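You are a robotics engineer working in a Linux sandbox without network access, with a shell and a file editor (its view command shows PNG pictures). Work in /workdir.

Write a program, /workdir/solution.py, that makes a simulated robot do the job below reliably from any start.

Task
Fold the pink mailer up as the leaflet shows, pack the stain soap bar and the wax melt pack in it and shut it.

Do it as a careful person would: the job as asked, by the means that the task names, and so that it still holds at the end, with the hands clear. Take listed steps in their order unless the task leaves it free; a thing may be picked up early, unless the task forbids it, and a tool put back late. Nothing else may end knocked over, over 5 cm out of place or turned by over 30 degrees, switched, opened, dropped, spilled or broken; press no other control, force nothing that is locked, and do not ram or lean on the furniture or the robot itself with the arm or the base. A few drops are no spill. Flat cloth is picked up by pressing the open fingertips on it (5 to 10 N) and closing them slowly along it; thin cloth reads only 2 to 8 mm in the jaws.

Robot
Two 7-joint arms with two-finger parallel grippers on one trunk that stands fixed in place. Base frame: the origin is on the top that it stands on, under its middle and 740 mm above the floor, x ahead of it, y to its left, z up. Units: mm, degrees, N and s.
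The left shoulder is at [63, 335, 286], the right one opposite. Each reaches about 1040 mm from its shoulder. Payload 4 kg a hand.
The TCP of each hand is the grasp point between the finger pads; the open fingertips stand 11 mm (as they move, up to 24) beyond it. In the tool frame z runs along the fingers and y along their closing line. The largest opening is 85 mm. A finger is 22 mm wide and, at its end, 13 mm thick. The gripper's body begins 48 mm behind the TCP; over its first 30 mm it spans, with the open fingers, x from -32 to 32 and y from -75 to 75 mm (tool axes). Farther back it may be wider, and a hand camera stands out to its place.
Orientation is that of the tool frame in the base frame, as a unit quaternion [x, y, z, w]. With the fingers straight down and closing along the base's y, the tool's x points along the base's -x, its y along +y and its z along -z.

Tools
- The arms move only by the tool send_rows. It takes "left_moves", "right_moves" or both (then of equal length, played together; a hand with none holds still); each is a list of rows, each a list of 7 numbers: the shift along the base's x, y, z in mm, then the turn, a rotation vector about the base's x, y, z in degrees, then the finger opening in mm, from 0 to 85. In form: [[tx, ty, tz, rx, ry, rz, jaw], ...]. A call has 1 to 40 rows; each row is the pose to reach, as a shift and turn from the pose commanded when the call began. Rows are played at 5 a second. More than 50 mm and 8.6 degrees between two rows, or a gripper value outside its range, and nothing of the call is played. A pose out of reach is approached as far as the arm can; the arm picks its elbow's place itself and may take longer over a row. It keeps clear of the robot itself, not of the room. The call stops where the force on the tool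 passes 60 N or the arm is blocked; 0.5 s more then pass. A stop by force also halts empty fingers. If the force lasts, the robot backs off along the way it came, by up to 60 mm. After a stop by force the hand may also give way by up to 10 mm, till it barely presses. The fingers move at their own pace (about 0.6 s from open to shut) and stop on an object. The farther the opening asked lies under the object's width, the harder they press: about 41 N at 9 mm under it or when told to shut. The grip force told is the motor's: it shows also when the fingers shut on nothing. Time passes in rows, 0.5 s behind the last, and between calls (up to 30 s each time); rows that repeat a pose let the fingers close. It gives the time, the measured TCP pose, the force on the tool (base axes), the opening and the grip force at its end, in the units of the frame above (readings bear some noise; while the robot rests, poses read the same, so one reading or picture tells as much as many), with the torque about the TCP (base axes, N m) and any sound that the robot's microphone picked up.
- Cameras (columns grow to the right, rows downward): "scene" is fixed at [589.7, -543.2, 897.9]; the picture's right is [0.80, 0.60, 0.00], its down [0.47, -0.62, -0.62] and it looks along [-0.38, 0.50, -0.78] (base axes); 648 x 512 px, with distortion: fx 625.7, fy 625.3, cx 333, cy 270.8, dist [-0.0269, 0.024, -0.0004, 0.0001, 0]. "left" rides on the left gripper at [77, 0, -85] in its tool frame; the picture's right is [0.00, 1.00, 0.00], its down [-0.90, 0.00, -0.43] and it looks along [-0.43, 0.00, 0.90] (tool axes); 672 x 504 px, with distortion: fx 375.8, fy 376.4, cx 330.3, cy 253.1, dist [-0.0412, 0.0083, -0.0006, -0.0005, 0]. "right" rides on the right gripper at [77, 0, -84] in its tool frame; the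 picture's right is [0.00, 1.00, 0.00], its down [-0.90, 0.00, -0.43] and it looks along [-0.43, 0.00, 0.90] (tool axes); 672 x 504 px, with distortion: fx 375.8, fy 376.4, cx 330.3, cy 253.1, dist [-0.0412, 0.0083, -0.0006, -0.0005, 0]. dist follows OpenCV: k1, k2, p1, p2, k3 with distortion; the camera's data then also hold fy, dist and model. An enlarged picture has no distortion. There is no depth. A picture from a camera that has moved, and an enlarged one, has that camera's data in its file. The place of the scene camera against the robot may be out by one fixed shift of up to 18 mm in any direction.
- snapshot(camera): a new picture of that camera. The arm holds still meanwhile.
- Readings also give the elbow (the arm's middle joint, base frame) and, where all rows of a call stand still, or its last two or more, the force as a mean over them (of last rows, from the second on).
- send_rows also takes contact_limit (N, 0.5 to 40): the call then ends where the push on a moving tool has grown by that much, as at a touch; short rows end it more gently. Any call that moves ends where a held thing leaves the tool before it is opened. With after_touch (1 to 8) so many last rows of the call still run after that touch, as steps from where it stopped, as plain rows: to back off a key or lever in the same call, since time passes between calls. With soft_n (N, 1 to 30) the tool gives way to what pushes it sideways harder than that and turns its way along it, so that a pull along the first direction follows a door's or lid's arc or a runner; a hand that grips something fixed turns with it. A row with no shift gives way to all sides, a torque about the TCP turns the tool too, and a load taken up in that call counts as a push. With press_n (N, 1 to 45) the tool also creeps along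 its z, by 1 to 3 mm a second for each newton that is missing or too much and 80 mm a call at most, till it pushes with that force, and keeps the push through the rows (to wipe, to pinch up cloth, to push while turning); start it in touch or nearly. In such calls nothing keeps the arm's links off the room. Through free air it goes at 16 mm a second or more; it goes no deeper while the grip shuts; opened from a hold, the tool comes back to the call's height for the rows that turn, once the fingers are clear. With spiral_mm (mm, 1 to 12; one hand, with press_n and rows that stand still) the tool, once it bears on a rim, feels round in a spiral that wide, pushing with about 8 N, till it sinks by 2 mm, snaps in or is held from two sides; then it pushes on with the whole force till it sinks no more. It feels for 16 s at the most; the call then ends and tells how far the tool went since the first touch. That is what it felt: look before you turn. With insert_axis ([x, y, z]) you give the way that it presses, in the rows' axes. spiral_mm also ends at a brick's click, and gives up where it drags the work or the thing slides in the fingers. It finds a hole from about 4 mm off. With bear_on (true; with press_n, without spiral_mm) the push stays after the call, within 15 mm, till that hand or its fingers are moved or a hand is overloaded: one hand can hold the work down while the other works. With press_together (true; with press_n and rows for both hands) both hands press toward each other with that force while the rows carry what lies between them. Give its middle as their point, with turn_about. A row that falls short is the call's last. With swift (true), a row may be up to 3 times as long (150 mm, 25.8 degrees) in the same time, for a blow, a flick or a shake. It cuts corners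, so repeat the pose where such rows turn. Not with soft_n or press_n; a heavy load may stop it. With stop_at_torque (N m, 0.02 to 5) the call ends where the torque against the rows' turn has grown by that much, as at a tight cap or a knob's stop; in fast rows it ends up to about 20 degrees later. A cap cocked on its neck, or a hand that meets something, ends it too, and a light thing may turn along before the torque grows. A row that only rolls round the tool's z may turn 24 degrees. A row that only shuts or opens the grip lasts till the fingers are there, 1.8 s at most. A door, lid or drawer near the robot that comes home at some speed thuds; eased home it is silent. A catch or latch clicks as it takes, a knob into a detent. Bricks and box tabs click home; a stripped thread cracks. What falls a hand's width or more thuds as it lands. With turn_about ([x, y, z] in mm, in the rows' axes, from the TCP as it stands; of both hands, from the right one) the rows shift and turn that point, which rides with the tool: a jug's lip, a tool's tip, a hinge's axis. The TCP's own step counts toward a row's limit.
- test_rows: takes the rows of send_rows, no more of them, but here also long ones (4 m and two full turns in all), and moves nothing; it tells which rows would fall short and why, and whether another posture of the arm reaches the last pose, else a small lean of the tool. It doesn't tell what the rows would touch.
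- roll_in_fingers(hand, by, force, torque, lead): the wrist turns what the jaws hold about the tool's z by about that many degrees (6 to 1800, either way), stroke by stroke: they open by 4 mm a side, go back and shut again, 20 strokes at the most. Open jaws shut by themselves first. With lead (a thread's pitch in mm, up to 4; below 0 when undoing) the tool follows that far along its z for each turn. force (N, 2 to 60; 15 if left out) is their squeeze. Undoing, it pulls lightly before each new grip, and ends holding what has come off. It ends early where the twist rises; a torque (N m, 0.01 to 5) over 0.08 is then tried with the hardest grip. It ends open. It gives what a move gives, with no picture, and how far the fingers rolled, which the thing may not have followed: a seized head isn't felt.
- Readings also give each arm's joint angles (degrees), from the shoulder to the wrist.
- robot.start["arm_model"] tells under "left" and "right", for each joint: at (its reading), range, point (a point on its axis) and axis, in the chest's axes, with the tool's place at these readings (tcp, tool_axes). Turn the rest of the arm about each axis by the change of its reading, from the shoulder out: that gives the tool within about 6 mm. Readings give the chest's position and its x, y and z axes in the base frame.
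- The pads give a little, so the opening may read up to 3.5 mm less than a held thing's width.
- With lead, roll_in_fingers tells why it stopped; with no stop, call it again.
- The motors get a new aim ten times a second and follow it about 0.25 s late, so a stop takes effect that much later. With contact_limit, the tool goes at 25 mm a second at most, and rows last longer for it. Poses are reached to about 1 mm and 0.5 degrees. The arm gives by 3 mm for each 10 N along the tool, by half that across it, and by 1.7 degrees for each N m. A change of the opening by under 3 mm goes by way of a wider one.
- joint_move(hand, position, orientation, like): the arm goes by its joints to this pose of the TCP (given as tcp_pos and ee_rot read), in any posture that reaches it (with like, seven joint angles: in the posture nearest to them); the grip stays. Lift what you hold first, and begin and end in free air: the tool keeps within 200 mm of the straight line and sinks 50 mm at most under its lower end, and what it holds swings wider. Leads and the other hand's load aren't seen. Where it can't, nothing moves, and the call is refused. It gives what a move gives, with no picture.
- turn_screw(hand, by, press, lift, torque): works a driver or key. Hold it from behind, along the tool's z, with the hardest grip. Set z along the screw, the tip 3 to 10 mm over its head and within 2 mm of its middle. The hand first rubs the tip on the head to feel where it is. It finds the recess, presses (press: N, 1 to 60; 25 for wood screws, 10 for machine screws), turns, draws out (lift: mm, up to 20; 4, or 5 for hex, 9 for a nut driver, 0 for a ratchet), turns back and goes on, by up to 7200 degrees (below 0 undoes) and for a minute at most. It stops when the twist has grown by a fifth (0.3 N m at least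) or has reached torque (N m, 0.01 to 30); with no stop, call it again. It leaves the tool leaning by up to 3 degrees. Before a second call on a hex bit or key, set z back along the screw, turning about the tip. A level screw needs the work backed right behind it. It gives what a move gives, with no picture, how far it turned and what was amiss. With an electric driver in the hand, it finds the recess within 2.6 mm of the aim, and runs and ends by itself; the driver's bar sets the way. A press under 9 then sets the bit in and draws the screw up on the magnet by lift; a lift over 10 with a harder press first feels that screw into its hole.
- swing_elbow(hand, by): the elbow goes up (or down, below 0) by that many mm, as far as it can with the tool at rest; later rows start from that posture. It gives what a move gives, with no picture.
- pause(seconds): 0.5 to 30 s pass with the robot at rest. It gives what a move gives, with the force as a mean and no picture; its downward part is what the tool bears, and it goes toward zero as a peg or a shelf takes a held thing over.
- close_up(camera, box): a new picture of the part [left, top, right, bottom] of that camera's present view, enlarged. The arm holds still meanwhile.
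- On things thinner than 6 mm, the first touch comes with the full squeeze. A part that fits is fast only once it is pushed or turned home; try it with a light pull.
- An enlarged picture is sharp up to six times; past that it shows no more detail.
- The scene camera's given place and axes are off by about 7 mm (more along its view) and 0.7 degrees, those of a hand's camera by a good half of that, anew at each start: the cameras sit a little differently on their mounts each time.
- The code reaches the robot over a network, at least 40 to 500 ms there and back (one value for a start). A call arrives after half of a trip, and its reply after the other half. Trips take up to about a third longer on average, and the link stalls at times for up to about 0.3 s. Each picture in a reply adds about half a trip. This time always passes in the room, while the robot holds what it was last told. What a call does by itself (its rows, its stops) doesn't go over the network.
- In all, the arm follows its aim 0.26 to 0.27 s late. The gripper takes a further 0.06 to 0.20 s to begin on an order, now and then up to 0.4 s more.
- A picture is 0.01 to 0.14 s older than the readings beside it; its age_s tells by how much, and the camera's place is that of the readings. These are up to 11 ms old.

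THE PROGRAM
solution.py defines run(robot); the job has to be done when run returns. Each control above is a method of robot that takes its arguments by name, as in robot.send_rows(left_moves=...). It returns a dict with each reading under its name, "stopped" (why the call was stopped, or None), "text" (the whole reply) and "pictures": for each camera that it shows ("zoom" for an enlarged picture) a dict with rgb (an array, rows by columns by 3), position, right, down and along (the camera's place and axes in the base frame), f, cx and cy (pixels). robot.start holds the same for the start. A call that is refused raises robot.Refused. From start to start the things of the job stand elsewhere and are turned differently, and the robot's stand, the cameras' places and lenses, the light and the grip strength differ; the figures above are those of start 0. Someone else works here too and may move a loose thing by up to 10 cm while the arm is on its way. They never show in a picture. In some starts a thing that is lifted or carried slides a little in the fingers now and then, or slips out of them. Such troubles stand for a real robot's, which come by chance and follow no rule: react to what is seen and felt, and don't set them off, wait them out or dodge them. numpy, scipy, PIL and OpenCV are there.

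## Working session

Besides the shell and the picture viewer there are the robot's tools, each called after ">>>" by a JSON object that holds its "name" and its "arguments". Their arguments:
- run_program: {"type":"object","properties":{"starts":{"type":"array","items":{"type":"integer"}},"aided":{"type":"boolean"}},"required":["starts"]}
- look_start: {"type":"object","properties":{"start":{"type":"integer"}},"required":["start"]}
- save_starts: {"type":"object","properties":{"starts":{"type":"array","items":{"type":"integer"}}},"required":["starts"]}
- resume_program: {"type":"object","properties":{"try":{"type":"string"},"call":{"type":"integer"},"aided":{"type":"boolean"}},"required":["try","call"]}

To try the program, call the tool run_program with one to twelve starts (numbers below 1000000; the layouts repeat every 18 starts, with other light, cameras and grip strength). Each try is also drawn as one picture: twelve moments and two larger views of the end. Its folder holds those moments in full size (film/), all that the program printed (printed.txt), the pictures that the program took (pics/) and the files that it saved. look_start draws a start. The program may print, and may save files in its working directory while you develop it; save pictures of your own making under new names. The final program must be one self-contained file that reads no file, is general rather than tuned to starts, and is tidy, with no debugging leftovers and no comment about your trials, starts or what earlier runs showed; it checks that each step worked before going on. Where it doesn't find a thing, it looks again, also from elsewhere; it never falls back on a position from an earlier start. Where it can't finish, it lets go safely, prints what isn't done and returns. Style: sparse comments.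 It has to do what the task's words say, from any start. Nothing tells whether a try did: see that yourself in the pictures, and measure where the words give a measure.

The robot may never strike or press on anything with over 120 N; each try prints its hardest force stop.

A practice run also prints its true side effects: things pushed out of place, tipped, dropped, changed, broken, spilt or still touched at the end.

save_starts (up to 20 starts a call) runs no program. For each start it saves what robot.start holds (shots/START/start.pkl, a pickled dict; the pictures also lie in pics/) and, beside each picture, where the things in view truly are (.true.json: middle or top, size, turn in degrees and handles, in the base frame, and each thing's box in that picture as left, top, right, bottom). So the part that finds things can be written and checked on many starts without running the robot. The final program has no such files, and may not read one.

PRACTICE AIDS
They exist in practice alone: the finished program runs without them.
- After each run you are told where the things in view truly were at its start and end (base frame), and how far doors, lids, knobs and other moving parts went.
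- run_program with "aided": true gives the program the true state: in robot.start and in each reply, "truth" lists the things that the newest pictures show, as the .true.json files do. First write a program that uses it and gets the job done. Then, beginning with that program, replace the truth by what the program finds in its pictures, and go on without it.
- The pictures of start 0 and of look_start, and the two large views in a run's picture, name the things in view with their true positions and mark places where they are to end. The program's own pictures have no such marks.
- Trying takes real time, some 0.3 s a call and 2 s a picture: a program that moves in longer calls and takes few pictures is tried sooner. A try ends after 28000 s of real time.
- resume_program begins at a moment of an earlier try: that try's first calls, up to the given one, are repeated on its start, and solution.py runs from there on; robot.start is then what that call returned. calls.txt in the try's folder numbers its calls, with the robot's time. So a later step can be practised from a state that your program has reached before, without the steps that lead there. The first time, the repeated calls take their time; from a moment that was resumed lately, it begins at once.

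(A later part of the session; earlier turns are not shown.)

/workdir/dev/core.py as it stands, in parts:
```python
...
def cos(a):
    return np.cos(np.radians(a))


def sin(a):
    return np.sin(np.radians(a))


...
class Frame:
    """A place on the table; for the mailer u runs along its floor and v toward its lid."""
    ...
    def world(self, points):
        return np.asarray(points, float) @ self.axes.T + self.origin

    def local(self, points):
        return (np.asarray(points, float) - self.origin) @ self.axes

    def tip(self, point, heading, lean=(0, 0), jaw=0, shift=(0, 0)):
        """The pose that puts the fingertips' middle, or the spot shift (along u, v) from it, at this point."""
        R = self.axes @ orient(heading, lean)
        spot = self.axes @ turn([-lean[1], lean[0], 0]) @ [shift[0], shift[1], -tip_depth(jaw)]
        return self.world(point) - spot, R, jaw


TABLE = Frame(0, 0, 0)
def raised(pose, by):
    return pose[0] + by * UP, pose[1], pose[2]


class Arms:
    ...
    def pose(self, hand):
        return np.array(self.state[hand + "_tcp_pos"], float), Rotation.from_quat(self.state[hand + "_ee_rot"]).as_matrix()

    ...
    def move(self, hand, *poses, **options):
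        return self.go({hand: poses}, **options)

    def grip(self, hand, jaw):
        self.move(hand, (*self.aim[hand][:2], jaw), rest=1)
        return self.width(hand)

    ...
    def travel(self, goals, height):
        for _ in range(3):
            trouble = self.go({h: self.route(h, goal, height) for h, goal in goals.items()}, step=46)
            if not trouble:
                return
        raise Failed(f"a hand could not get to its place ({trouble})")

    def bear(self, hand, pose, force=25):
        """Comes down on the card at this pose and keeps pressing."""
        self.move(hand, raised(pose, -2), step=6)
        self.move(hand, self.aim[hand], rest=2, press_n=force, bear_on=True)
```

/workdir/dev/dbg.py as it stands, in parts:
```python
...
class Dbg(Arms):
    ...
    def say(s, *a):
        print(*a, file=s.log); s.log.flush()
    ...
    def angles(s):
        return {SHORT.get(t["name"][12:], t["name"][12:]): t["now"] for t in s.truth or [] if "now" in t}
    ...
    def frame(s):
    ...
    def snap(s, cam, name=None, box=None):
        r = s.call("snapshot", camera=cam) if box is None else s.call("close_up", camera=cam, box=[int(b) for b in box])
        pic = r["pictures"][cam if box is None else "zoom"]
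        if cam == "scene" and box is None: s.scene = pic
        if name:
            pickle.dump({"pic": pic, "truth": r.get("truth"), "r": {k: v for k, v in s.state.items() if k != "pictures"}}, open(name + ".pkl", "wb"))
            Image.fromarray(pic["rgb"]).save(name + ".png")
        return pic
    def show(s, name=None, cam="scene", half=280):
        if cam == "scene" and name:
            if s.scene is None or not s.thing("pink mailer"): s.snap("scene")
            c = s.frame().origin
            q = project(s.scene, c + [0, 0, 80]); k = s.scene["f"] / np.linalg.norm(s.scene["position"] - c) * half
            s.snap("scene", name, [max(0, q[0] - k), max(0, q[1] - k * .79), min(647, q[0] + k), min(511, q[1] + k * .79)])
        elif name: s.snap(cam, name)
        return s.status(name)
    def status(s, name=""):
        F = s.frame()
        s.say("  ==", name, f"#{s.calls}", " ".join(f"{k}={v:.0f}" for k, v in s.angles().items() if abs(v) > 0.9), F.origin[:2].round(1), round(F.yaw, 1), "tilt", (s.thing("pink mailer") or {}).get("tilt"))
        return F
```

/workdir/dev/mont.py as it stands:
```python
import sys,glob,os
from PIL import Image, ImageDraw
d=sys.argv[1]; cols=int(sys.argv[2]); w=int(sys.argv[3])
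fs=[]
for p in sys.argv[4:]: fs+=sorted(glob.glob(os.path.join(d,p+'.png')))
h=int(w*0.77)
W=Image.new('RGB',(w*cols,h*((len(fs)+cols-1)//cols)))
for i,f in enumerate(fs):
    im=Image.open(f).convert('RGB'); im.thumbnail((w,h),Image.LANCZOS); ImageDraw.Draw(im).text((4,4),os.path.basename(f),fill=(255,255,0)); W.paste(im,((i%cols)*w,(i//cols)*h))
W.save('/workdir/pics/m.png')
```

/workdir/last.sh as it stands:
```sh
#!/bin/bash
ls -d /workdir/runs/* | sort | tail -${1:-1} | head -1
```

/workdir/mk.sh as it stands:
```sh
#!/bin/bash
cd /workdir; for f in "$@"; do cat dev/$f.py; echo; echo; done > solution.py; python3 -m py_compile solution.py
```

>>> {"name": "run_program", "arguments": {"starts": [10], "aided": true}}

```text
start 10: the program ran to its end; ended at 40 s after 19 calls; force stops 0; side effects: none; picture: runs/012_start10/film.png
truly, at the start (base frame, mm): pink mailer middle [214.0, 93.0, 2.0], turned 112.0 degrees; stain soap bar middle [166.0, 394.0, 10.0], turned -157.0 degrees; pink mailer inside top [210.0, 92.0, 3.0], turned 112.0 degrees; wax melt pack middle [89.0, -202.0, 10.0], turned -3.0 degrees; pink mailer left front ear middle [343.0, 15.0, 2.0], turned to -0.0 degrees (shut 90.0, open 0.0); pink mailer front wall middle [298.0, 128.0, 2.0], turned to 0.0 degrees (shut 90.0, open 0.0); pink mailer left outer wall middle [264.0, -27.0, 2.0], turned to -0.0 degrees (shut 90.0, open 0.0); pink mailer left wall top middle [277.0, -59.0, 2.0], turned to 0.0 degrees (shut 90.0, open 0.0); pink mailer left inner wall middle [290.0, -91.0, 2.0], turned to 0.0 degrees (shut 90.0, open 0.0); pink mailer left back ear middle [178.0, -53.0, 2.0], turned to 0.0 degrees (shut 90.0, open 0.0); pink mailer right front ear middle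 [250.0, 239.0, 2.0], turned to -0.0 degrees (shut 90.0, open 0.0); pink mailer back wall middle [130.0, 59.0, 2.0], turned to -0.0 degrees (shut 90.0, open 0.0); pink mailer right outer wall middle [165.0, 213.0, 2.0], turned to -0.0 degrees (shut 90.0, open 0.0); pink mailer right wall top middle [151.0, 246.0, 2.0], turned to 0.0 degrees (shut 90.0, open 0.0); pink mailer left lid wing middle [90.0, -77.0, 2.0], turned to 0.0 degrees (shut 90.0, open 0.0)
truly, at the end (base frame, mm): pink mailer middle [213.0, 94.0, 2.0], turned 113.0 degrees; stain soap bar middle [166.0, 394.0, 10.0], turned -157.0 degrees; pink mailer inside top [210.0, 92.0, 3.0], turned 113.0 degrees; wax melt pack middle [89.0, -202.0, 10.0], turned -3.0 degrees; pink mailer right front ear middle [249.0, 240.0, 2.0], turned to -0.0 degrees (shut 90.0, open 0.0); pink mailer right outer wall middle [163.0, 213.0, 2.0], turned to 0.0 degrees (shut 90.0, open 0.0); pink mailer front wall middle [297.0, 129.0, 2.0], turned to 0.0 degrees (shut 90.0, open 0.0); pink mailer right wall top middle [149.0, 246.0, 2.0], turned to -0.0 degrees (shut 90.0, open 0.0); pink mailer right inner wall middle [136.0, 277.0, 2.0], turned to -0.0 degrees (shut 90.0, open 0.0); pink mailer right back ear middle [84.0, 171.0, 2.0], turned to 0.0 degrees (shut 90.0, open 0.0); pink mailer back wall middle [130.0, 58.0, 2.0], turned to 0.0 degrees (shut 90.0, open 0.0); pink mailer left front ear middle [343.0, 16.0, 2.0], turned to 0.0 degrees (shut 90.0, open 0.0); pink mailer left outer wall middle [264.0, -26.0, 2.0], turned to 0.0 degrees (shut 90.0, open 0.0); pink mailer right lid wing middle [5.0, 125.0, 2.0], turned to -0.0 degrees (shut 90.0, open 0.0); pink mailer left back ear middle [178.0, -53.0, 2.0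], turned to 0.0 degrees (shut 90.0, open 0.0); pink mailer left wall top middle [277.0, -58.0, 2.0], turned to -0.0 degrees (shut 90.0, open 0.0)
truly, parts that move: pink mailer left front ear turns from 90 (shut) to 0 (open) degrees: -0 at the start, -0 to -0 on the way, 0 at the end; pink mailer front wall turns from 90 (shut) to 0 (open) degrees: 0 at the start, 0 to 4.2 on the way, 0 at the end; pink mailer left outer wall turns from 90 (shut) to 0 (open) degrees: -0 at the start, -0 to -0 on the way, 0 at the end; pink mailer left wall top turns from 90 (shut) to 0 (open) degrees: 0 at the start, 0 to 0 on the way, -0 at the end; pink mailer left inner wall turns from 90 (shut) to 0 (open) degrees: 0 at the start, 0 to 0 on the way, -0 at the end; pink mailer left back ear turns from 90 (shut) to 0 (open) degrees: 0 at the start, 0 to 0 on the way, 0 at the end; pink mailer right front ear turns from 90 (shut) to 0 (open) degrees: -0 at the start, -0 to -0 on the way, -0 at the end; pink mailer back wall turns from 90 (shut) to 0 (open) degrees: -0 at the start, -0 to -0 on the way, 0 at the end
```

```bash
cd /workdir && d=$(./last.sh) && cat $d/log.txt && python3 dev/mont.py $d 2 640 'a?'
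```

```text
  ==  #0  [214.4  93.2] 112.2 tilt 0
#1 t11 r tip[-51,16,14] e[-0.5,1.0,-0.7] F[-0.8,-0.1,-0.2] w0.0 q[83,38,30,121,-52,31,-80] 
#1 t11 l tip[46,-98,16] e[0.7,0.6,-0.0] F[0.4,0.1,0.2] w60.3 q[10,34,-27,134,32,20,-176] 
#2 t12 r tip[-50,15,4] e[-0.1,0.0,3.2] F[-0.7,0.5,7.7] w0.0 q[81,39,28,121,-54,29,-78] 
#3 t14 r tip[-50,15,4] e[0.0,-0.0,2.8] F[-4.7,3.0,22.0] w0.0 q[82,39,28,121,-54,29,-79] 
#4 t15 l tip[45,-98,4] e[0.5,0.3,-0.1] F[0.3,0.5,0.4] w60.3 q[14,36,-21,135,30,17,-173] 
#5 t17 l tip[44,-90,4] e[0.7,-3.0,0.2] F[2.2,-8.3,-0.1] w61.9 q[18,34,-18,136,24,15,-169] 
  == a0 #6  [213.8  93.4] 113.0 tilt 0
#7 t19 l tip[44,-90,8] e[0.9,-2.9,-0.5] F[1.2,-6.7,-1.1] w61.5 q[19,34,-17,136,21,15,-166] F=4
#8 t21 l tip[43,-87,14] e[0.3,-0.5,-0.3] F[0.2,-0.7,0.1] w60.6 q[19,32,-17,136,16,16,-161] F=0
#9 t22 l tip[44,-84,25] e[0.3,-0.1,-0.0] F[0.2,-0.1,0.0] w60.6 q[21,30,-15,136,10,18,-156] 
#10 t24 l tip[43,-78,40] e[0.2,-0.3,0.4] F[-0.0,-0.0,-0.0] w60.6 q[21,27,-16,136,8,21,-155] 
#11 t26 l tip[43,-69,51] e[-0.1,-0.0,-0.0] F[-0.1,0.0,-0.0] w60.6 q[21,25,-17,136,7,23,-156] 
#12 t28 l tip[43,-59,58] e[-0.0,0.3,-0.1] F[0.1,0.3,0.0] w60.6 q[22,23,-18,136,6,24,-157] 
  == a1 #13  [213.4  93.6] 113.0 tilt 0
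#14 t30 l tip[43,-60,42] e[-0.5,0.4,0.1] F[0.1,-0.2,-0.2] w60.6 q[38,24,-5,140,6,17,-160] 
#15 t32 l tip[43,-60,37] e[-0.6,0.4,0.2] F[-0.2,0.0,-0.1] w0.2 q[38,24,-5,140,6,17,-160] 
  == a2 #16  [213.4  93.8] 113.0 tilt 0
#17 t37 r tip[-527,21,241] e[-0.2,0.2,-9.2] F[0.7,-0.5,0.2] w0.0 q[9,8,24,106,-4,66,16] 
  ==  #17  [213.4  93.6] 113.0 tilt 0
#18 t39 l tip[78,-59,36] e[-24.3,-10.8,-0.4] F[-0.1,-0.4,-0.3] w0.2 q[39,22,1,145,-3,13,-174] 
    ['left hand out of reach, approached as far as the arm can: row 6 (row 6: joint 4, 7 at its end (1 is at the shoulder); short by 3.0 mm and 2.0 degrees)']
  == a3 #19  [213.4  93.6] 113.0 tilt 0
```

```bash
cd /workdir && cat > dev/e9.py <<'E'
def run(robot):
    g = Dbg(robot)
    F = g.status()
    hold = F.tip([-40, 10, 3], 180, (-10, 0))
    g.travel({"right": raised(hold, 12)}, 200)
    g.bear("right", hold, 35)
    def trial(name, pose, over):
        F = g.frame()
        g.say("TRIAL", name, over)
        g.travel({"left": raised(pose(F, -128, 0), 12)}, 60)
        g.move("left", pose(F, -128, 0), step=5, rest=1)
        g.move("left", pose(F, -121 + over, 0), step=5, rest=2)
        for z in (3, 6, 9):
            g.move("left", pose(F, -121 + over, z), step=5, rest=2)
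            g.say("      edge z", round(62 * sin(g.angles()["F"]), 1), "angle", g.angles()["F"])
        g.move("left", pose(F, -130, 9), step=8)
    for over in (8, 14):
        trial("closed x", lambda F, v, z: F.tip([50, v, z], -90, (0, 0), 0, (0, 11)), over)
    for over in (10,):
        trial("closed x lean back 3", lambda F, v, z: F.tip([50, v, z + 1], -90, (0, -3), 0, (0, 11)), over)
        trial("closed x lean fwd 5", lambda F, v, z: F.tip([50, v, z], -90, (0, 5), 0, (0, 11)), over)
        trial("closed x lean side 10", lambda F, v, z: F.tip([50, v, z + 2], -90, (10, 0), 0, (0, 11)), over)
        trial("closed y", lambda F, v, z: F.tip([50, v, z], 0, (0, 0), 0, (0, 13)), over)
        trial("pad", lambda F, v, z: F.tip([50, v, z + 1], 0, (0, -5), 60, (0, -30)), over)
    g.snap("left", "a0")
E
./mk.sh core dbg e9
```

```text
(no output)
```

>>> {"name": "run_program", "arguments": {"starts": [11], "aided": true}}

```text
start 11: the program ran to its end; ended at 87 s after 54 calls; force stops 0; side effects: gift box is still touched; picture: runs/013_start11/film.png
truly, at the start (base frame, mm): pink mailer middle [505.0, 193.0, 2.0], turned 56.0 degrees; stain soap bar middle [678.0, 457.0, 10.0], turned 158.0 degrees; pink mailer inside top [502.0, 195.0, 3.0], turned 56.0 degrees; wax melt pack middle [310.0, -65.0, 10.0], turned 175.0 degrees; leaflet middle [300.0, 555.0, 133.0], turned 42.0 degrees; pink mailer left inner wall middle [393.0, 28.0, 2.0], turned to 0.0 degrees (shut 90.0, open 0.0); pink mailer left wall top middle [412.0, 56.0, 2.0], turned to 0.0 degrees (shut 90.0, open 0.0); pink mailer left outer wall middle [432.0, 85.0, 2.0], turned to -0.0 degrees (shut 90.0, open 0.0); pink mailer right lid wing middle [419.0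, 385.0, 2.0], turned to 0.0 degrees (shut 90.0, open 0.0); pink mailer left front ear middle [511.0, 42.0, 2.0], turned to -0.0 degrees (shut 90.0, open 0.0); pink mailer left back ear middle [363.0, 143.0, 2.0], turned to 0.0 degrees (shut 90.0, open 0.0); pink mailer right back ear middle [500.0, 343.0, 2.0], turned to 0.0 degrees (shut 90.0, open 0.0); pink mailer lid middle [357.0, 294.0, 2.0], turned to -0.0 degrees (shut 90.0, open 0.0); pink mailer tuck flap middle [286.0, 342.0, 2.0], turned to -0.0 degrees (shut 90.0, open 0.0); pink mailer right wall top middle [598.0, 329.0, 2.0], turned to 0.0 degrees (shut 90.0, open 0.0); pink mailer right inner wall middle [617.0, 357.0, 2.0], turned to 0.0 degrees (shut 90.0, open 0.0)
truly, at the end (base frame, mm): pink mailer middle [501.0, 206.0, 2.0], turned 63.0 degrees; stain soap bar middle [678.0, 457.0, 10.0], turned 158.0 degrees; pink mailer inside top [497.0, 208.0, 3.0], turned 63.0 degrees; pink mailer front wall middle [581.0, 165.0, 2.0], turned to 0.0 degrees (shut 90.0, open 0.0); pink mailer right front ear middle [636.0, 273.0, 2.0], turned to 0.0 degrees (shut 90.0, open 0.0); pink mailer left outer wall middle [441.0, 91.0, 2.0], turned to 0.1 degrees (shut 90.0, open 0.0); pink mailer back wall middle [420.0, 248.0, 2.0], turned to 0.0 degrees (shut 90.0, open 0.0); pink mailer left back ear middle [366.0, 140.0, 2.0], turned to 0.1 degrees (shut 90.0, open 0.0); pink mailer left front ear middle [524.0, 58.0, 2.0], turned to 0.0 degrees (shut 90.0, open 0.0); pink mailer right outer wall middle [561.0, 322.0, 2.0], turned to 0.3 degrees (shut 90.0, open 0.0); pink mailer right wall top middle [577.0, 353.0, 2.0], turned to -0.0 degrees (shut 90.0, open 0.0); pink mailer left inner wall middle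 [409.0, 30.0, 2.0], turned to -0.0 degrees (shut 90.0, open 0.0); pink mailer lid middle [342.0, 289.0, 2.0], turned to -0.0 degrees (shut 90.0, open 0.0); pink mailer right inner wall middle [593.0, 383.0, 2.0], turned to -0.0 degrees (shut 90.0, open 0.0); pink mailer right back ear middle [478.0, 355.0, 2.0], turned to 0.0 degrees (shut 90.0, open 0.0); pink mailer left lid wing middle [290.0, 191.0, 2.0], turned to 0.0 degrees (shut 90.0, open 0.0)
truly, parts that move: pink mailer left inner wall turns from 90 (shut) to 0 (open) degrees: 0 at the start, 0 to 0 on the way, -0 at the end; pink mailer left wall top turns from 90 (shut) to 0 (open) degrees: 0 at the start, 0 to 0 on the way, -0 at the end; pink mailer left outer wall turns from 90 (shut) to 0 (open) degrees: -0 at the start, -0 to 0.1 on the way, 0.1 at the end; pink mailer right lid wing turns from 90 (shut) to 0 (open) degrees: 0 at the start, 0 to 0 on the way, 0 at the end; pink mailer left front ear turns from 90 (shut) to 0 (open) degrees: -0 at the start, -0 to -0 on the way, 0 at the end; pink mailer left back ear turns from 90 (shut) to 0 (open) degrees: 0 at the start, 0 to 0.1 on the way, 0.1 at the end; pink mailer right back ear turns from 90 (shut) to 0 (open) degrees: 0 at the start, 0 to 0 on the way, 0 at the end; pink mailer lid turns from 90 (shut) to 0 (open) degrees: -0 at the start, -0 to -0 on the way, -0 at the end
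```

```bash
cd /workdir && d=$(./last.sh) && sed 's/ q\[.*\]//' $d/log.txt
```

```text
  ==  #0  [504.9 192.6] 56.0 tilt 0
#2 t10 r tip[-40,9,15] e[0.0,-1.3,-0.2] F[0.3,-0.4,0.6] w0.0 
#3 t11 r tip[-40,9,4] e[0.3,-1.2,3.5] F[-2.4,1.0,6.2] w0.0 
#4 t12 r tip[-39,9,4] e[3.2,-1.9,3.1] F[-9.1,1.6,22.2] w0.0 
TRIAL closed x 8
#5 t19 l tip[48,-141,13] e[-0.4,-2.0,0.6] F[-0.1,-0.6,0.1] w0.0 
#6 t20 l tip[48,-140,1] e[-0.6,-0.5,0.9] F[-0.2,0.2,0.2] w0.0 
#7 t22 l tip[47,-133,3] e[1.3,-6.1,2.8] F[2.6,-10.0,-0.2] w0.0 F=2
#8 t23 l tip[48,-132,6] e[1.7,-5.5,2.6] F[3.0,-9.4,-0.7] w0.0 F=4
      edge z 4.5 angle 4.2
#9 t24 l tip[48,-132,9] e[1.6,-5.0,2.5] F[2.4,-8.6,-1.0] w0.0 F=7
      edge z 7.3 angle 6.8
#10 t26 l tip[47,-132,10] e[1.5,-4.7,1.4] F[2.3,-7.6,-1.3] w0.0 F=9
      edge z 9.3 angle 8.6
#11 t27 l tip[45,-145,9] e[-1.0,-0.9,-0.2] F[0.3,-0.5,0.2] w0.0 F=0
TRIAL closed x 14
#12 t28 l tip[49,-140,14] e[-0.6,-1.3,1.9] F[0.8,-0.5,1.7] w0.0 
#13 t29 l tip[50,-140,0] e[0.1,-0.5,0.3] F[0.4,-0.2,-0.9] w0.0 
#14 t31 l tip[46,-133,5] e[2.7,-8.0,5.3] F[3.5,-13.0,0.3] w0.0 F=3
#15 t33 l tip[46,-132,8] e[3.1,-7.3,5.0] F[4.0,-12.1,-0.3] w0.0 F=6
      edge z 5.9 angle 5.5
#16 t34 l tip[47,-132,10] e[3.3,-6.8,3.6] F[4.5,-10.8,-0.9] w0.0 F=7
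      edge z 7.7 angle 7.1
#17 t35 l tip[46,-131,12] e[3.3,-6.5,3.1] F[4.2,-10.9,-1.0] w0.0 F=9
      edge z 10.0 angle 9.3
#18 t36 l tip[41,-148,9] e[-0.9,-0.6,0.3] F[0.7,-0.0,0.7] w0.0 F=0
TRIAL closed x lean back 3 10
#19 t38 l tip[51,-138,13] e[0.7,0.7,0.3] F[0.9,0.5,-0.2] w0.0 
#20 t39 l tip[50,-139,1] e[-0.0,-0.1,0.8] F[-0.5,-0.8,0.0] w0.0 
#21 t41 l tip[49,-132,5] e[2.3,-6.8,4.2] F[2.7,-12.6,-0.4] w0.0 F=3
#22 t42 l tip[49,-132,7] e[2.5,-6.3,3.6] F[3.4,-10.0,-0.9] w0.0 F=5
      edge z 5.6 angle 5.2
#23 t43 l tip[49,-132,10] e[2.4,-5.9,3.6] F[3.7,-10.0,-1.1] w0.0 F=8
      edge z 8.6 angle 8.0
#24 t44 l tip[49,-131,12] e[2.3,-5.8,2.9] F[4.3,-9.9,-1.1] w0.0 F=10
      edge z 10.6 angle 9.8
#25 t46 l tip[46,-144,10] e[0.2,0.6,0.6] F[-0.0,0.7,0.6] w0.0 F=0
TRIAL closed x lean fwd 5 10
#26 t47 l tip[50,-140,14] e[0.2,-1.5,1.0] F[-0.6,-0.4,-0.4] w0.0 
#27 t48 l tip[50,-140,1] e[-0.3,-0.7,0.4] F[0.1,-0.0,-0.6] w0.0 
#28 t50 l tip[49,-133,5] e[1.1,-8.1,3.7] F[1.2,-10.6,0.4] w0.0 F=2
#29 t52 l tip[49,-132,7] e[1.2,-7.8,3.2] F[1.4,-10.2,-0.7] w0.0 F=4
      edge z 4.4 angle 4.1
#30 t53 l tip[49,-132,10] e[1.4,-7.3,3.3] F[1.3,-9.3,-0.8] w0.0 F=7
      edge z 7.6 angle 7.0
#31 t54 l tip[49,-132,13] e[1.6,-7.0,2.6] F[1.3,-9.8,-0.9] w0.0 F=9
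      edge z 9.6 angle 8.9
#32 t55 l tip[47,-144,10] e[0.3,-1.2,0.2] F[0.7,0.2,0.2] w0.0 F=0
TRIAL closed x lean side 10 10
#33 t57 l tip[51,-140,14] e[1.3,-1.3,0.3] F[0.6,0.1,1.1] w0.0 
#34 t58 l tip[50,-140,2] e[0.3,-0.9,0.3] F[-0.1,1.0,0.1] w0.0 
#35 t60 l tip[49,-132,5] e[1.5,-7.1,3.5] F[2.5,-11.6,-0.2] w0.0 F=2
#36 t61 l tip[49,-132,9] e[1.7,-6.6,3.7] F[2.5,-11.6,-0.7] w0.0 F=5
      edge z 5.6 angle 5.2
#37 t62 l tip[48,-125,8] e[0.4,0.2,0.5] F[0.4,-1.5,-0.1] w0.0 F=0
      edge z 0.2 angle 0.2
#38 t64 l tip[46,-126,11] e[-0.5,-0.4,0.2] F[-0.1,-0.2,0.1] w0.0 
      edge z 0.2 angle 0.2
#39 t65 l tip[45,-144,12] e[-0.3,0.3,0.6] F[-0.1,-0.2,-0.3] w0.0 
TRIAL closed y 10
#40 t68 l tip[50,-141,13] e[-0.1,-0.5,1.0] F[0.5,-0.7,-0.1] w0.0 
#41 t70 l tip[50,-141,0] e[-0.3,-0.3,0.3] F[-0.0,0.1,0.4] w0.0 
#42 t72 l tip[50,-125,3] e[0.5,-1.5,2.6] F[-0.4,-2.1,2.7] w0.0 
#43 t73 l tip[50,-123,3] e[0.4,0.5,0.1] F[-0.0,0.1,0.1] w0.0 
      edge z 0.0 angle 0.0
#44 t74 l tip[51,-124,6] e[1.0,-0.6,0.5] F[-0.1,0.0,0.2] w0.0 
      edge z 0.0 angle 0.0
#45 t75 l tip[51,-124,9] e[0.7,-0.0,0.4] F[-0.1,-0.2,0.4] w0.0 
      edge z 0.0 angle 0.0
#46 t76 l tip[50,-143,9] e[0.2,-0.2,-0.1] F[-1.0,-0.3,-0.1] w0.0 
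TRIAL pad 10
#47 t78 l tip[49,-98,16] e[-1.3,-0.0,0.8] F[-0.1,-0.6,-0.2] w60.2 
#48 t80 l tip[50,-98,5] e[-0.2,0.3,1.4] F[0.0,0.1,-0.5] w60.2 
#49 t82 l tip[50,-83,6] e[-0.3,-1.4,2.0] F[0.0,-1.5,2.9] w60.5 
#50 t84 l tip[50,-81,7] e[-0.3,0.4,-0.0] F[-0.0,-0.1,0.4] w60.3 
      edge z 0.0 angle 0.0
#51 t85 l tip[50,-82,10] e[0.6,-0.4,0.2] F[-0.1,-0.2,-0.1] w60.3 
      edge z 0.0 angle 0.0
#52 t86 l tip[49,-81,12] e[-0.4,0.1,-0.5] F[-0.0,-0.0,0.1] w60.3 
      edge z 0.0 angle 0.0
#53 t87 l tip[49,-100,12] e[-0.7,0.0,-0.4] F[0.7,0.4,0.3] w60.3 
```

```bash
cd /workdir
python3 - <<'E'
import re
s=open('/workdir/dev/core.py').read()
s=s.replace('''        self.move(hand, raised(pose, -2), step=6)
''','''        self.move(hand, raised(pose, -force / 4), step=7)
''')
open('/workdir/dev/core.py','w').write(s)
E
cat > dev/ops.py <<'E'
def carry(g, h, F, G, dyaw):
    p, R, jaw = g.aim[h]; pl, Rl = F.local(p), F.axes.T @ R
    n = int(np.ceil(max(abs(dyaw) / 5, np.linalg.norm(G.origin - F.origin) / 15)))
    path = []
    for t in np.linspace(0, 1, n + 1)[1:]:
        K = Frame(*(F.origin + (G.origin - F.origin) * t)[:2], F.yaw + dyaw * t)
        path.append((K.world(pl), K.axes @ Rl, jaw))
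    g.move(h, *path, step=40)

def lift_edge(g, h, tip, length, overlap, angles, height):
    """tip(d, z): pose with the finger's front face d out from the crease"""
    g.travel({h: raised(tip(length + 8, 0), 14)}, height)
    g.move(h, tip(length + 8, -2), step=6)
    g.move(h, tip(length - overlap, -2), step=6)
    path = [tip(length - overlap, 3)]
    for th, over, below in angles:
        path.append(tip(length * cos(th) - over, length * sin(th) - below))
    g.move(h, *path, step=length / 6 + 2)
E
cat > dev/e10.py <<'E'
def run(robot):
    g = Dbg(robot)
    F = g.status()
    hold = F.tip([-40, 15, 3], 180, (-10, 6))
    g.travel({"right": raised(hold, 12)}, 200)
    g.bear("right", hold, 30)
    lift_edge(g, "left", lambda d, z: F.tip([45, -59 - d, z], -90, (0, 0), 0, (0, 11)), 62, 8, [(12, 8, 1), (25, 5, 2), (45, 2, 4), (65, 0, 10), (90, 0, 15), (100, 0, 14)], 150)
    g.show("a0")
    g.move("left", F.tip([45, -110, 70], -90))
    g.travel({"right": TABLE.tip([400, -400, 200], 0)}, 150)
    F = g.status()
    g.travel({"left": F.tip([30, -80, 32], 0, (0, 0), 80)}, 100)
    g.grip("left", 0)
    F = g.show("a1")
    carry(g, "left", F, Frame(240, 0, -90), -90 - F.yaw)
    F = g.show("a2")
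    g.grip("left", 85)
    hold = F.tip([-190, 10, 3], 180, (0, 12))
    g.travel({"left": raised(hold, 12)}, 120)
    F = g.status()
    g.bear("left", hold, 25)
    F = g.show("a3")
E
./mk.sh core dbg ops e10
```

```text
(no output)
```

>>> {"name": "run_program", "arguments": {"starts": [10], "aided": true}}

```text
start 10: the program ran to its end; ended at 53 s after 21 calls; force stops 0; side effects: gift box left inner is still touched; picture: runs/014_start10/film.png
truly, at the start (base frame, mm): pink mailer middle [214.0, 93.0, 2.0], turned 112.0 degrees; stain soap bar middle [166.0, 394.0, 10.0], turned -157.0 degrees; pink mailer inside top [210.0, 92.0, 3.0], turned 112.0 degrees; wax melt pack middle [89.0, -202.0, 10.0], turned -3.0 degrees; pink mailer left front ear middle [343.0, 15.0, 2.0], turned to -0.0 degrees (shut 90.0, open 0.0); pink mailer front wall middle [298.0, 128.0, 2.0], turned to 0.0 degrees (shut 90.0, open 0.0); pink mailer left outer wall middle [264.0, -27.0, 2.0], turned to -0.0 degrees (shut 90.0, open 0.0); pink mailer left wall top middle [277.0, -59.0, 2.0], turned to 0.0 degrees (shut 90.0, open 0.0); pink mailer left inner wall middle [290.0, -91.0, 2.0], turned to 0.0 degrees (shut 90.0, open 0.0); pink mailer left back ear middle [178.0, -53.0, 2.0], turned to 0.0 degrees (shut 90.0, open 0.0); pink mailer right front ear middle [250.0, 239.0, 2.0], turned to -0.0 degrees (shut 90.0, open 0.0); pink mailer back wall middle [130.0, 59.0, 2.0], turned to -0.0 degrees (shut 90.0, open 0.0); pink mailer right outer wall middle [165.0, 213.0, 2.0], turned to -0.0 degrees (shut 90.0, open 0.0); pink mailer right wall top middle [151.0, 246.0, 2.0], turned to 0.0 degrees (shut 90.0, open 0.0); pink mailer left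 lid wing middle [90.0, -77.0, 2.0], turned to 0.0 degrees (shut 90.0, open 0.0)
truly, at the end (base frame, mm): pink mailer middle [212.0, 93.0, 2.0], turned 114.0 degrees; stain soap bar middle [166.0, 394.0, 10.0], turned -157.0 degrees; pink mailer inside top [208.0, 91.0, 3.0], turned 114.0 degrees; wax melt pack middle [89.0, -202.0, 10.0], turned -3.0 degrees; pink mailer left inner wall middle [292.0, -90.0, 1.0], turned to 0.5 degrees (shut 90.0, open 0.0); pink mailer left wall top middle [278.0, -58.0, 1.0], turned to -0.4 degrees (shut 90.0, open 0.0); pink mailer left outer wall middle [264.0, -26.0, 2.0], turned to -0.0 degrees (shut 90.0, open 0.0); pink mailer left back ear middle [179.0, -54.0, 2.0], turned to 0.0 degrees (shut 90.0, open 0.0); pink mailer left front ear middle [342.0, 18.0, 2.0], turned to 0.0 degrees (shut 90.0, open 0.0); pink mailer left lid wing middle [91.0, -80.0, 2.0], turned to 0.0 degrees (shut 90.0, open 0.0); pink mailer back wall middle [129.0, 57.0, 2.0], turned to 0.0 degrees (shut 90.0, open 0.0); pink mailer front wall middle [295.0, 129.0, 2.0], turned to 0.1 degrees (shut 90.0, open 0.0); pink mailer lid middle [47.0, 21.0, 2.0], turned to -0.0 degrees (shut 90.0, open 0.0); pink mailer tuck flap middle [-31.0, -13.0, 2.0], turned to 0.0 degrees (shut 90.0, open 0.0); pink mailer right back ear middle [82.0, 168.0, 2.0], turned to 0.0 degrees (shut 90.0, open 0.0); pink mailer right outer wall middle [160.0, 212.0, 2.0], turned to 0.1 degrees (shut 90.0, open 0.0)
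truly, parts that move: pink mailer left front ear turns from 90 (shut) to 0 (open) degrees: -0 at the start, -0 to -0 on the way, 0 at the end; pink mailer front wall turns from 90 (shut) to 0 (open) degrees: 0 at the start, 0 to 0.1 on the way, 0.1 at the end; pink mailer left outer wall turns from 90 (shut) to 0 (open) degrees: -0 at the start, -0 to -0 on the way, -0 at the end; pink mailer left wall top turns from 90 (shut) to 0 (open) degrees: 0 at the start, -0.4 to 0 on the way, -0.4 at the end; pink mailer left inner wall turns from 90 (shut) to 0 (open) degrees: 0 at the start, 0 to 0.5 on the way, 0.5 at the end; pink mailer left back ear turns from 90 (shut) to 0 (open) degrees: 0 at the start, 0 to 0 on the way, 0 at the end; pink mailer right front ear turns from 90 (shut) to 0 (open) degrees: -0 at the start, -0 to -0 on the way, -0 at the end; pink mailer back wall turns from 90 (shut) to 0 (open) degrees: -0 at the start, -0 to -0 on the way, 0 at the end
```

```bash
cd /workdir && d=$(./last.sh) && cat $d/log.txt && python3 dev/mont.py $d 2 640 'a?'
```

```text
  ==  #0  [214.4  93.2] 112.2 tilt 0
#1 t8 r tip[-41,15,15] e[-0.5,0.4,-0.1] F[1.1,-0.9,-0.3] w0.0 q[78,34,18,126,-54,16,-80] 
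#2 t10 r tip[-40,15,4] e[-0.1,0.0,8.7] F[-3.5,3.3,23.4] w0.0 q[75,36,14,126,-57,14,-78] 
#3 t11 r tip[-40,15,4] e[-0.1,0.0,8.7] F[-3.5,5.0,28.6] w0.0 q[75,36,14,126,-57,14,-77] 
#4 t17 l tip[45,-140,14] e[0.1,0.5,-0.3] F[0.6,-0.1,0.2] w0.0 q[36,30,11,134,-18,17,-32] 
#5 t18 l tip[44,-140,0] e[-0.5,0.1,2.1] F[0.6,0.3,4.9] w0.0 q[35,33,9,134,-19,14,-31] 
#6 t19 l tip[44,-132,0] e[-0.4,-8.0,2.2] F[4.4,-13.3,5.4] w0.0 q[37,33,9,135,-20,12,-32] 
#7 t23 l tip[43,-63,47] e[0.4,-0.2,-0.3] F[-0.7,0.6,-0.2] w0.0 q[55,22,16,140,-17,20,-46] 
  == a0 #8  [211.8  93. ] 113.7 tilt 0
#9 t25 l tip[41,-114,70] e[-0.7,-0.4,-0.4] F[-0.1,-0.2,0.6] w0.0 q[48,20,19,134,-13,28,-40] 
#10 t28 r tip[-527,26,189] e[-0.4,-0.5,-10.9] F[0.4,0.2,0.0] w0.0 q[-4,12,10,112,-2,56,15] 
  ==  #10  [211.8  93. ] 113.7 tilt 0
#11 t32 l tip[30,-80,33] e[0.2,0.5,1.0] F[0.0,-0.2,0.2] w79.9 q[64,30,32,138,-45,22,-106] 
#12 t34 l tip[30,-80,22] e[0.4,0.5,0.7] F[-0.0,0.1,0.1] w0.1 q[64,30,32,138,-45,21,-106] 
  == a1 #13  [211.8  93. ] 113.7 tilt 0
#15 t44 l tip[-92,97,21] e[-0.1,0.3,0.2] F[-0.9,-0.4,-0.6] w0.1 q[63,35,-15,119,18,28,-2] 
  == a2 #16  [211.9  92.9] 113.7 tilt 0
#17 t47 l tip[-92,97,34] e[-0.1,0.3,0.1] F[0.1,-0.0,0.1] w85.5 q[63,35,-15,119,18,28,-2] 
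#18 t49 l tip[-190,10,16] e[-0.3,0.5,0.8] F[-0.4,0.3,0.2] w0.0 q[68,43,-4,101,23,40,-22] 
  ==  #18  [211.8  93. ] 113.7 tilt 0
#19 t51 l tip[-190,10,3] e[-0.3,0.5,6.3] F[5.0,-0.9,13.4] w0.0 q[69,44,-3,101,23,38,-23] 
#20 t52 l tip[-190,10,3] e[-0.2,0.4,5.9] F[7.0,1.5,22.7] w0.0 q[68,44,-3,102,23,38,-23] 
  == a3 #21  [211.8  93. ] 113.7 tilt 0
```

View /workdir/pics/m.png

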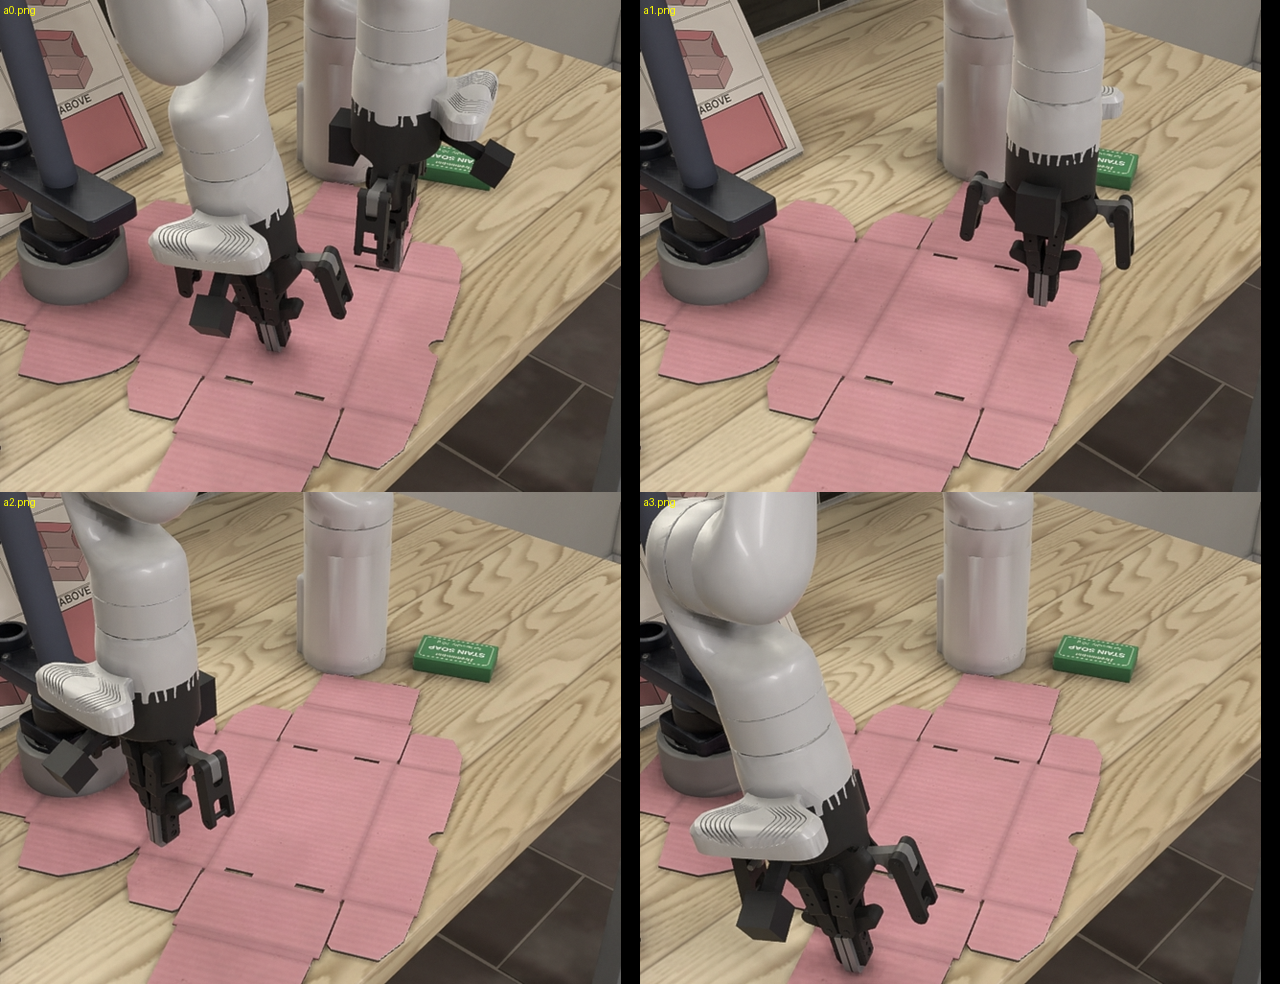

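```bash
cd /workdir && cat dev/e3.py dev/e6.py; sed 's/ q \[.*\]//' runs/006_start14/log.txt | cut -c1-170 | head -50
```

```text
def run(robot):
    g = Rig(robot)
    c, yaw = g.box(); yaw = 6.4
    B = rotz(yaw)
    def P(u,v,z,R,jaw=0):
        R = B @ R
        return (c + B @ np.array([u,v,z]) - R[:,2]*(24 if jaw<40 else 11), R, jaw)
    def look(name=None):
        q = project(robot.start["pictures"]["scene"], c)
        g.snap("scene", name, [q[0]-80,q[1]-100,q[0]+110,q[1]+70]); g.say("   ANG", g.angles(), g.box())
    RL = frame([0,-0.45,-1],[0,1,0])
    RR = frame([0,0,-1],[0,-1,0])
    g.go(right=[([380,-80,250],g.cmd["right"][1],0)], step=45)
    g.jm("right", *P(0,-135,100,RR)[:2])
    g.jm("left", *P(0,20,120,RL,85)[:2])
    g.go(left=[P(0,20,12,RL,85)], right=[P(0,-135,8,RR)])
    g.go(left=[P(0,20,-5,RL,85)], contact_limit=4, step=2)
    g.go(left=[g.cmd["left"]], hold=8, press_n=30, bear_on=True)
    g.go(right=[P(20,-135,0.8,RR)], hold=1)
    g.go(right=[P(20,-125,0.8,RR)], contact_limit=4, step=0.7)
    p = B.T @ (g.pose("right")[0] - c); g.say("edge", p)
    r0 = 62
    def arc(a, dr=1.0):
        a = np.radians(a)
        return P(20, -59-11.5-(r0-dr)*np.cos(a), min(0.8+(r0-dr)*np.sin(a),42), RR)
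    for k,aa in enumerate([(0,3,6,9,12),(16,20,25,30),(35,40,45),(50,55,60)]):
        g.go(right=[arc(a) for a in aa], hold=3)
        look(f"a{k}")
    g.go(right=[P(20,-135,42,RR)], step=8); look("a4")
    g.go(right=[P(20,-135,10,RR)])
    g.go(right=[P(20,-105,20,RR),P(20,-85,35,RR),P(20,-72,42,RR)], step=8, hold=3); look("a5")
    g.go(right=[P(20,-135,42,RR)], step=8); look("a6")
    g.call("pause", seconds=10); look("a7")
    g.go(right=[P(20,-135,20,RR)])
    g.go(right=[P(20,-72,35,RR),P(20,-52,35,RR)], step=8, hold=3); look("a8")
    g.go(right=[P(20,-135,42,RR)], step=8); look("a9")
    g.go(right=[P(20,-135,20,RR)])
    g.go(right=[P(20,-72,25,RR),P(20,-48,20,RR)], step=8, hold=3); look("b0")
    g.go(right=[P(20,-135,42,RR)], step=8); look("b1")
    g.call("pause", seconds=10); look("b2")
def run(robot):
    g = Rig(robot)
    g.go(left=[([400,520,330],g.cmd["left"][1],85)], step=45)
    g.jm("right", [385,150,120], frame([0,0,-1],[1,0,0]), like=[50,45,0,70,0,60,-50])
    sg = 1
    def state():
        t = {x["name"]: x for x in g.truth}
        ax = [x for n,x in t.items() if n.endswith("back wall")]
        return g.box()[0][:2], (np.degrees(np.arctan2(ax[0]["axis"][1],ax[0]["axis"][0])).round(1) if ax else g.box()[1])
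    for name,jaw,R,F,step,plain in [("closed",0,frame([0,0,-1],[1,0,0]),10,10,0),("open25",85,frame([0,0,-1],[1,0,0]),25,10,0),
            ("lean y",85,frame([.45,0,-1],[1,0,0]),10,10,0),("half plain",60,frame([0,0,-1],[1,0,0]),10,10,1),("open fast",85,frame([0,0,-1],[1,0,0]),10,30,0),
            ("open slow",85,frame([0,0,-1],[1,0,0]),10,3,0),("open4",85,frame([0,0,-1],[1,0,0]),4,10,0),("lean x",0,frame([0,.4,-1],[1,0,0]),10,10,0)]:
        c,a0 = state(); p = np.array([*c,0.]); sg = -sg
        g.go(right=[(p+[0,0,45],R,jaw)], hold=1)
        g.go(right=[(p+[0,0,5],R,jaw)], step=4, contact_limit=4)
        g.go(right=[g.cmd["right"]], hold=4, press_n=F)
        p0 = g.pose("right")[0]
        kw = {} if plain else dict(press_n=F)
        g.go(right=[(g.cmd["right"][0]+[0,sg*60,-3*plain], rotz(sg*20)@R)], step=step, **kw)
        d = g.pose("right")[0]-p0; f = g.r["right_wrist_force"]
        g.go(right=[(g.pose("right")[0]+[0,0,25],g.cmd["right"][1])])
        g.snap("scene"); c1,a1 = state()
        g.say("RES", name, d.round(1), c1-c, round(a1-a0,1), f)
#1 t=1.5 left at [457.0, 555.7, 329.0] err [-0.1 -0.2 -0.3] F [0.3, -0.1, 0.1] T [0.0, -0.01, 0.01] w 0.0
#1 t=1.5 right at [380.8, -81.4, 249.1] err [ 0.8 -1.4 -0.9] F [-0.1, -0.1, 0.2] T [0.02, 0.02, 0.03] w 0.0
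#2 t=14.7 JM right at [439.7, 20.4, 124.0] err [-0.1  0.1  0. ] None
#3 t=19.2 JM left at [338.7, 200.9, 141.7] err [-0.3 -0.   0.2] None
#4 t=21.0 left at [337.5, 200.4, 36.3] err [-1.5 -0.5 -0.2] F [-1.0, 0.0, -1.0] T [0.0, -0.03, 0.01] w 0.0
#4 t=21.0 right at [440.5, 19.4, 35.4] err [ 0.7 -0.9 -0.6] F [-0.5, 0.7, -0.6] T [0.0, -0.02, 0.01] w 0.0
#5 t=23.8 right at [439.7, 20.0, 23.9] err [-0.1 -0.3  7.9] F [1.0, 1.0, 0.8] T [-0.04, 0.04, -0.03] w 0.0
    ["stopped in row 11 (right hand): the force on the tool changed by as much as was asked; the commanded pose now lies on the row's line, as far along as the tool got"]
    STOP stopped in row 11 (right hand): the force on the tool changed by as much as was asked; the commanded pose now lies on the row's line, as far along as the tool go
touch [439.7  20.   23.9]
#6 t=26.2 left at [338.0, 201.0, 29.3] err [-1.   0.1 12.8] F [0.0, 0.7, 0.4] T [0.02, -0.03, -0.01] w 0.0
    ["stopped in row 8 (left hand): the force on the tool changed by as much as was asked; the commanded pose now lies on the row's line, as far along as the tool got"]
    STOP stopped in row 8 (left hand): the force on the tool changed by as much as was asked; the commanded pose now lies on the row's line, as far along as the tool got
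#7 t=28.8 left at [338.0, 200.7, 28.8] err [ 0.  -0.3 -0.5] F [-2.4, 6.5, 18.5] T [0.15, 0.08, 0.0] w 0.0
#8 t=29.9 right at [439.8, 21.2, 25.7] err [0.  0.9 0.6] F [1.4, 0.0, 0.1] T [0.02, 0.04, -0.03] w 0.0
#9 t=32.4 right at [439.7, 22.8, 24.7] err [ 1.  -7.4 -0.4] F [0.5, -1.0, 0.0] T [-0.04, 0.02, 0.02] w 0.0
    ["stopped in row 9 (right hand): the force on the tool changed by as much as was asked; the commanded pose now lies on the row's line, as far along as the tool got"]
    STOP stopped in row 9 (right hand): the force on the tool changed by as much as was asked; the commanded pose now lies on the row's line, as far along as the tool got
edge [  40.180257   -132.50462991   24.7       ]
   ANG {} (array([386., 150.,   0.]), 7.0)
#11 t=34.6 right at [438.9, 23.0, 37.9] err [-0.4 -2.1  0. ] F [0.7, -3.0, -0.6] T [-0.07, -0.03, 0.03] w 0.0
   ANG {'back wall': 2.8, 'front wall': 3.0} (array([386., 150.,   0.]), 7.0)
#13 t=36.8 right at [439.8, 26.7, 54.9] err [ 1.5 -7.   0. ] F [1.6, -8.3, -1.5] T [-0.18, 0.0, 0.03] w 0.0
   ANG {'back wall': 7.1, 'front wall': 6.4, 'left outer wall': 1.2, 'right outer wall': 0.8} (array([386., 151.,   0.]), 7.0)
#15 t=38.4 right at [433.2, 52.0, 50.3] err [-3.3  1.9  1.3] F [-2.1, 2.2, -0.3] T [-0.17, -0.12, 0.0] w 0.0
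   ANG {'right front ear': 1.1, 'left front ear': 1.4} (array([388., 155.,   0.]), 10.0)
#17 t=40.2 right at [440.2, 19.8, 50.1] err [ 0.4 -0.5  1.1] F [-0.2, -0.2, 0.0] T [0.0, 0.0, 0.03] w 0.0
   ANG {'right front ear': 1.1, 'left front ear': 1.4} (array([388., 155.,   0.]), 10.0)
```

```bash
cd /workdir && cat > dev/e9.py <<'E'
def run(robot):
    g = Dbg(robot); g.snap("scene")
    def trial(lean, z0, over, step, top=9):
        F = g.frame()
        pose = lambda v, z: F.tip([45, v, z + max(0, -lean) * .38], -90, (0, lean), 0, (0, 11))
        g.say("TRIAL", lean, z0, over, step)
        g.travel({"left": raised(pose(-129, 0), 10)}, 30)
        g.move("left", pose(-129, z0), pose(-129, z0), pose(-121 + over, z0), step=5)
        g.move("left", pose(-121 + over, top), step=step)
        g.say("      RES", (lean, z0, over, step), "edge z", round(62 * sin(g.angles()["F"]), 1), "angle", g.angles()["F"])
        g.move("left", pose(-130, top), step=8)
    for a in [(0, -2, 8, 6), (0, -2, 8, 2), (0, 0, 8, 6), (0, 0, 8, 2), (-4, -2, 8, 2), (-4, -2, 8, 6), (-4, 0, 8, 2), (4, -2, 8, 2), (0, -2, 12, 2), (0, -2, 5, 2)]:
        trial(*a)
E
./mk.sh core dbg e9
```

```text
(no output)
```

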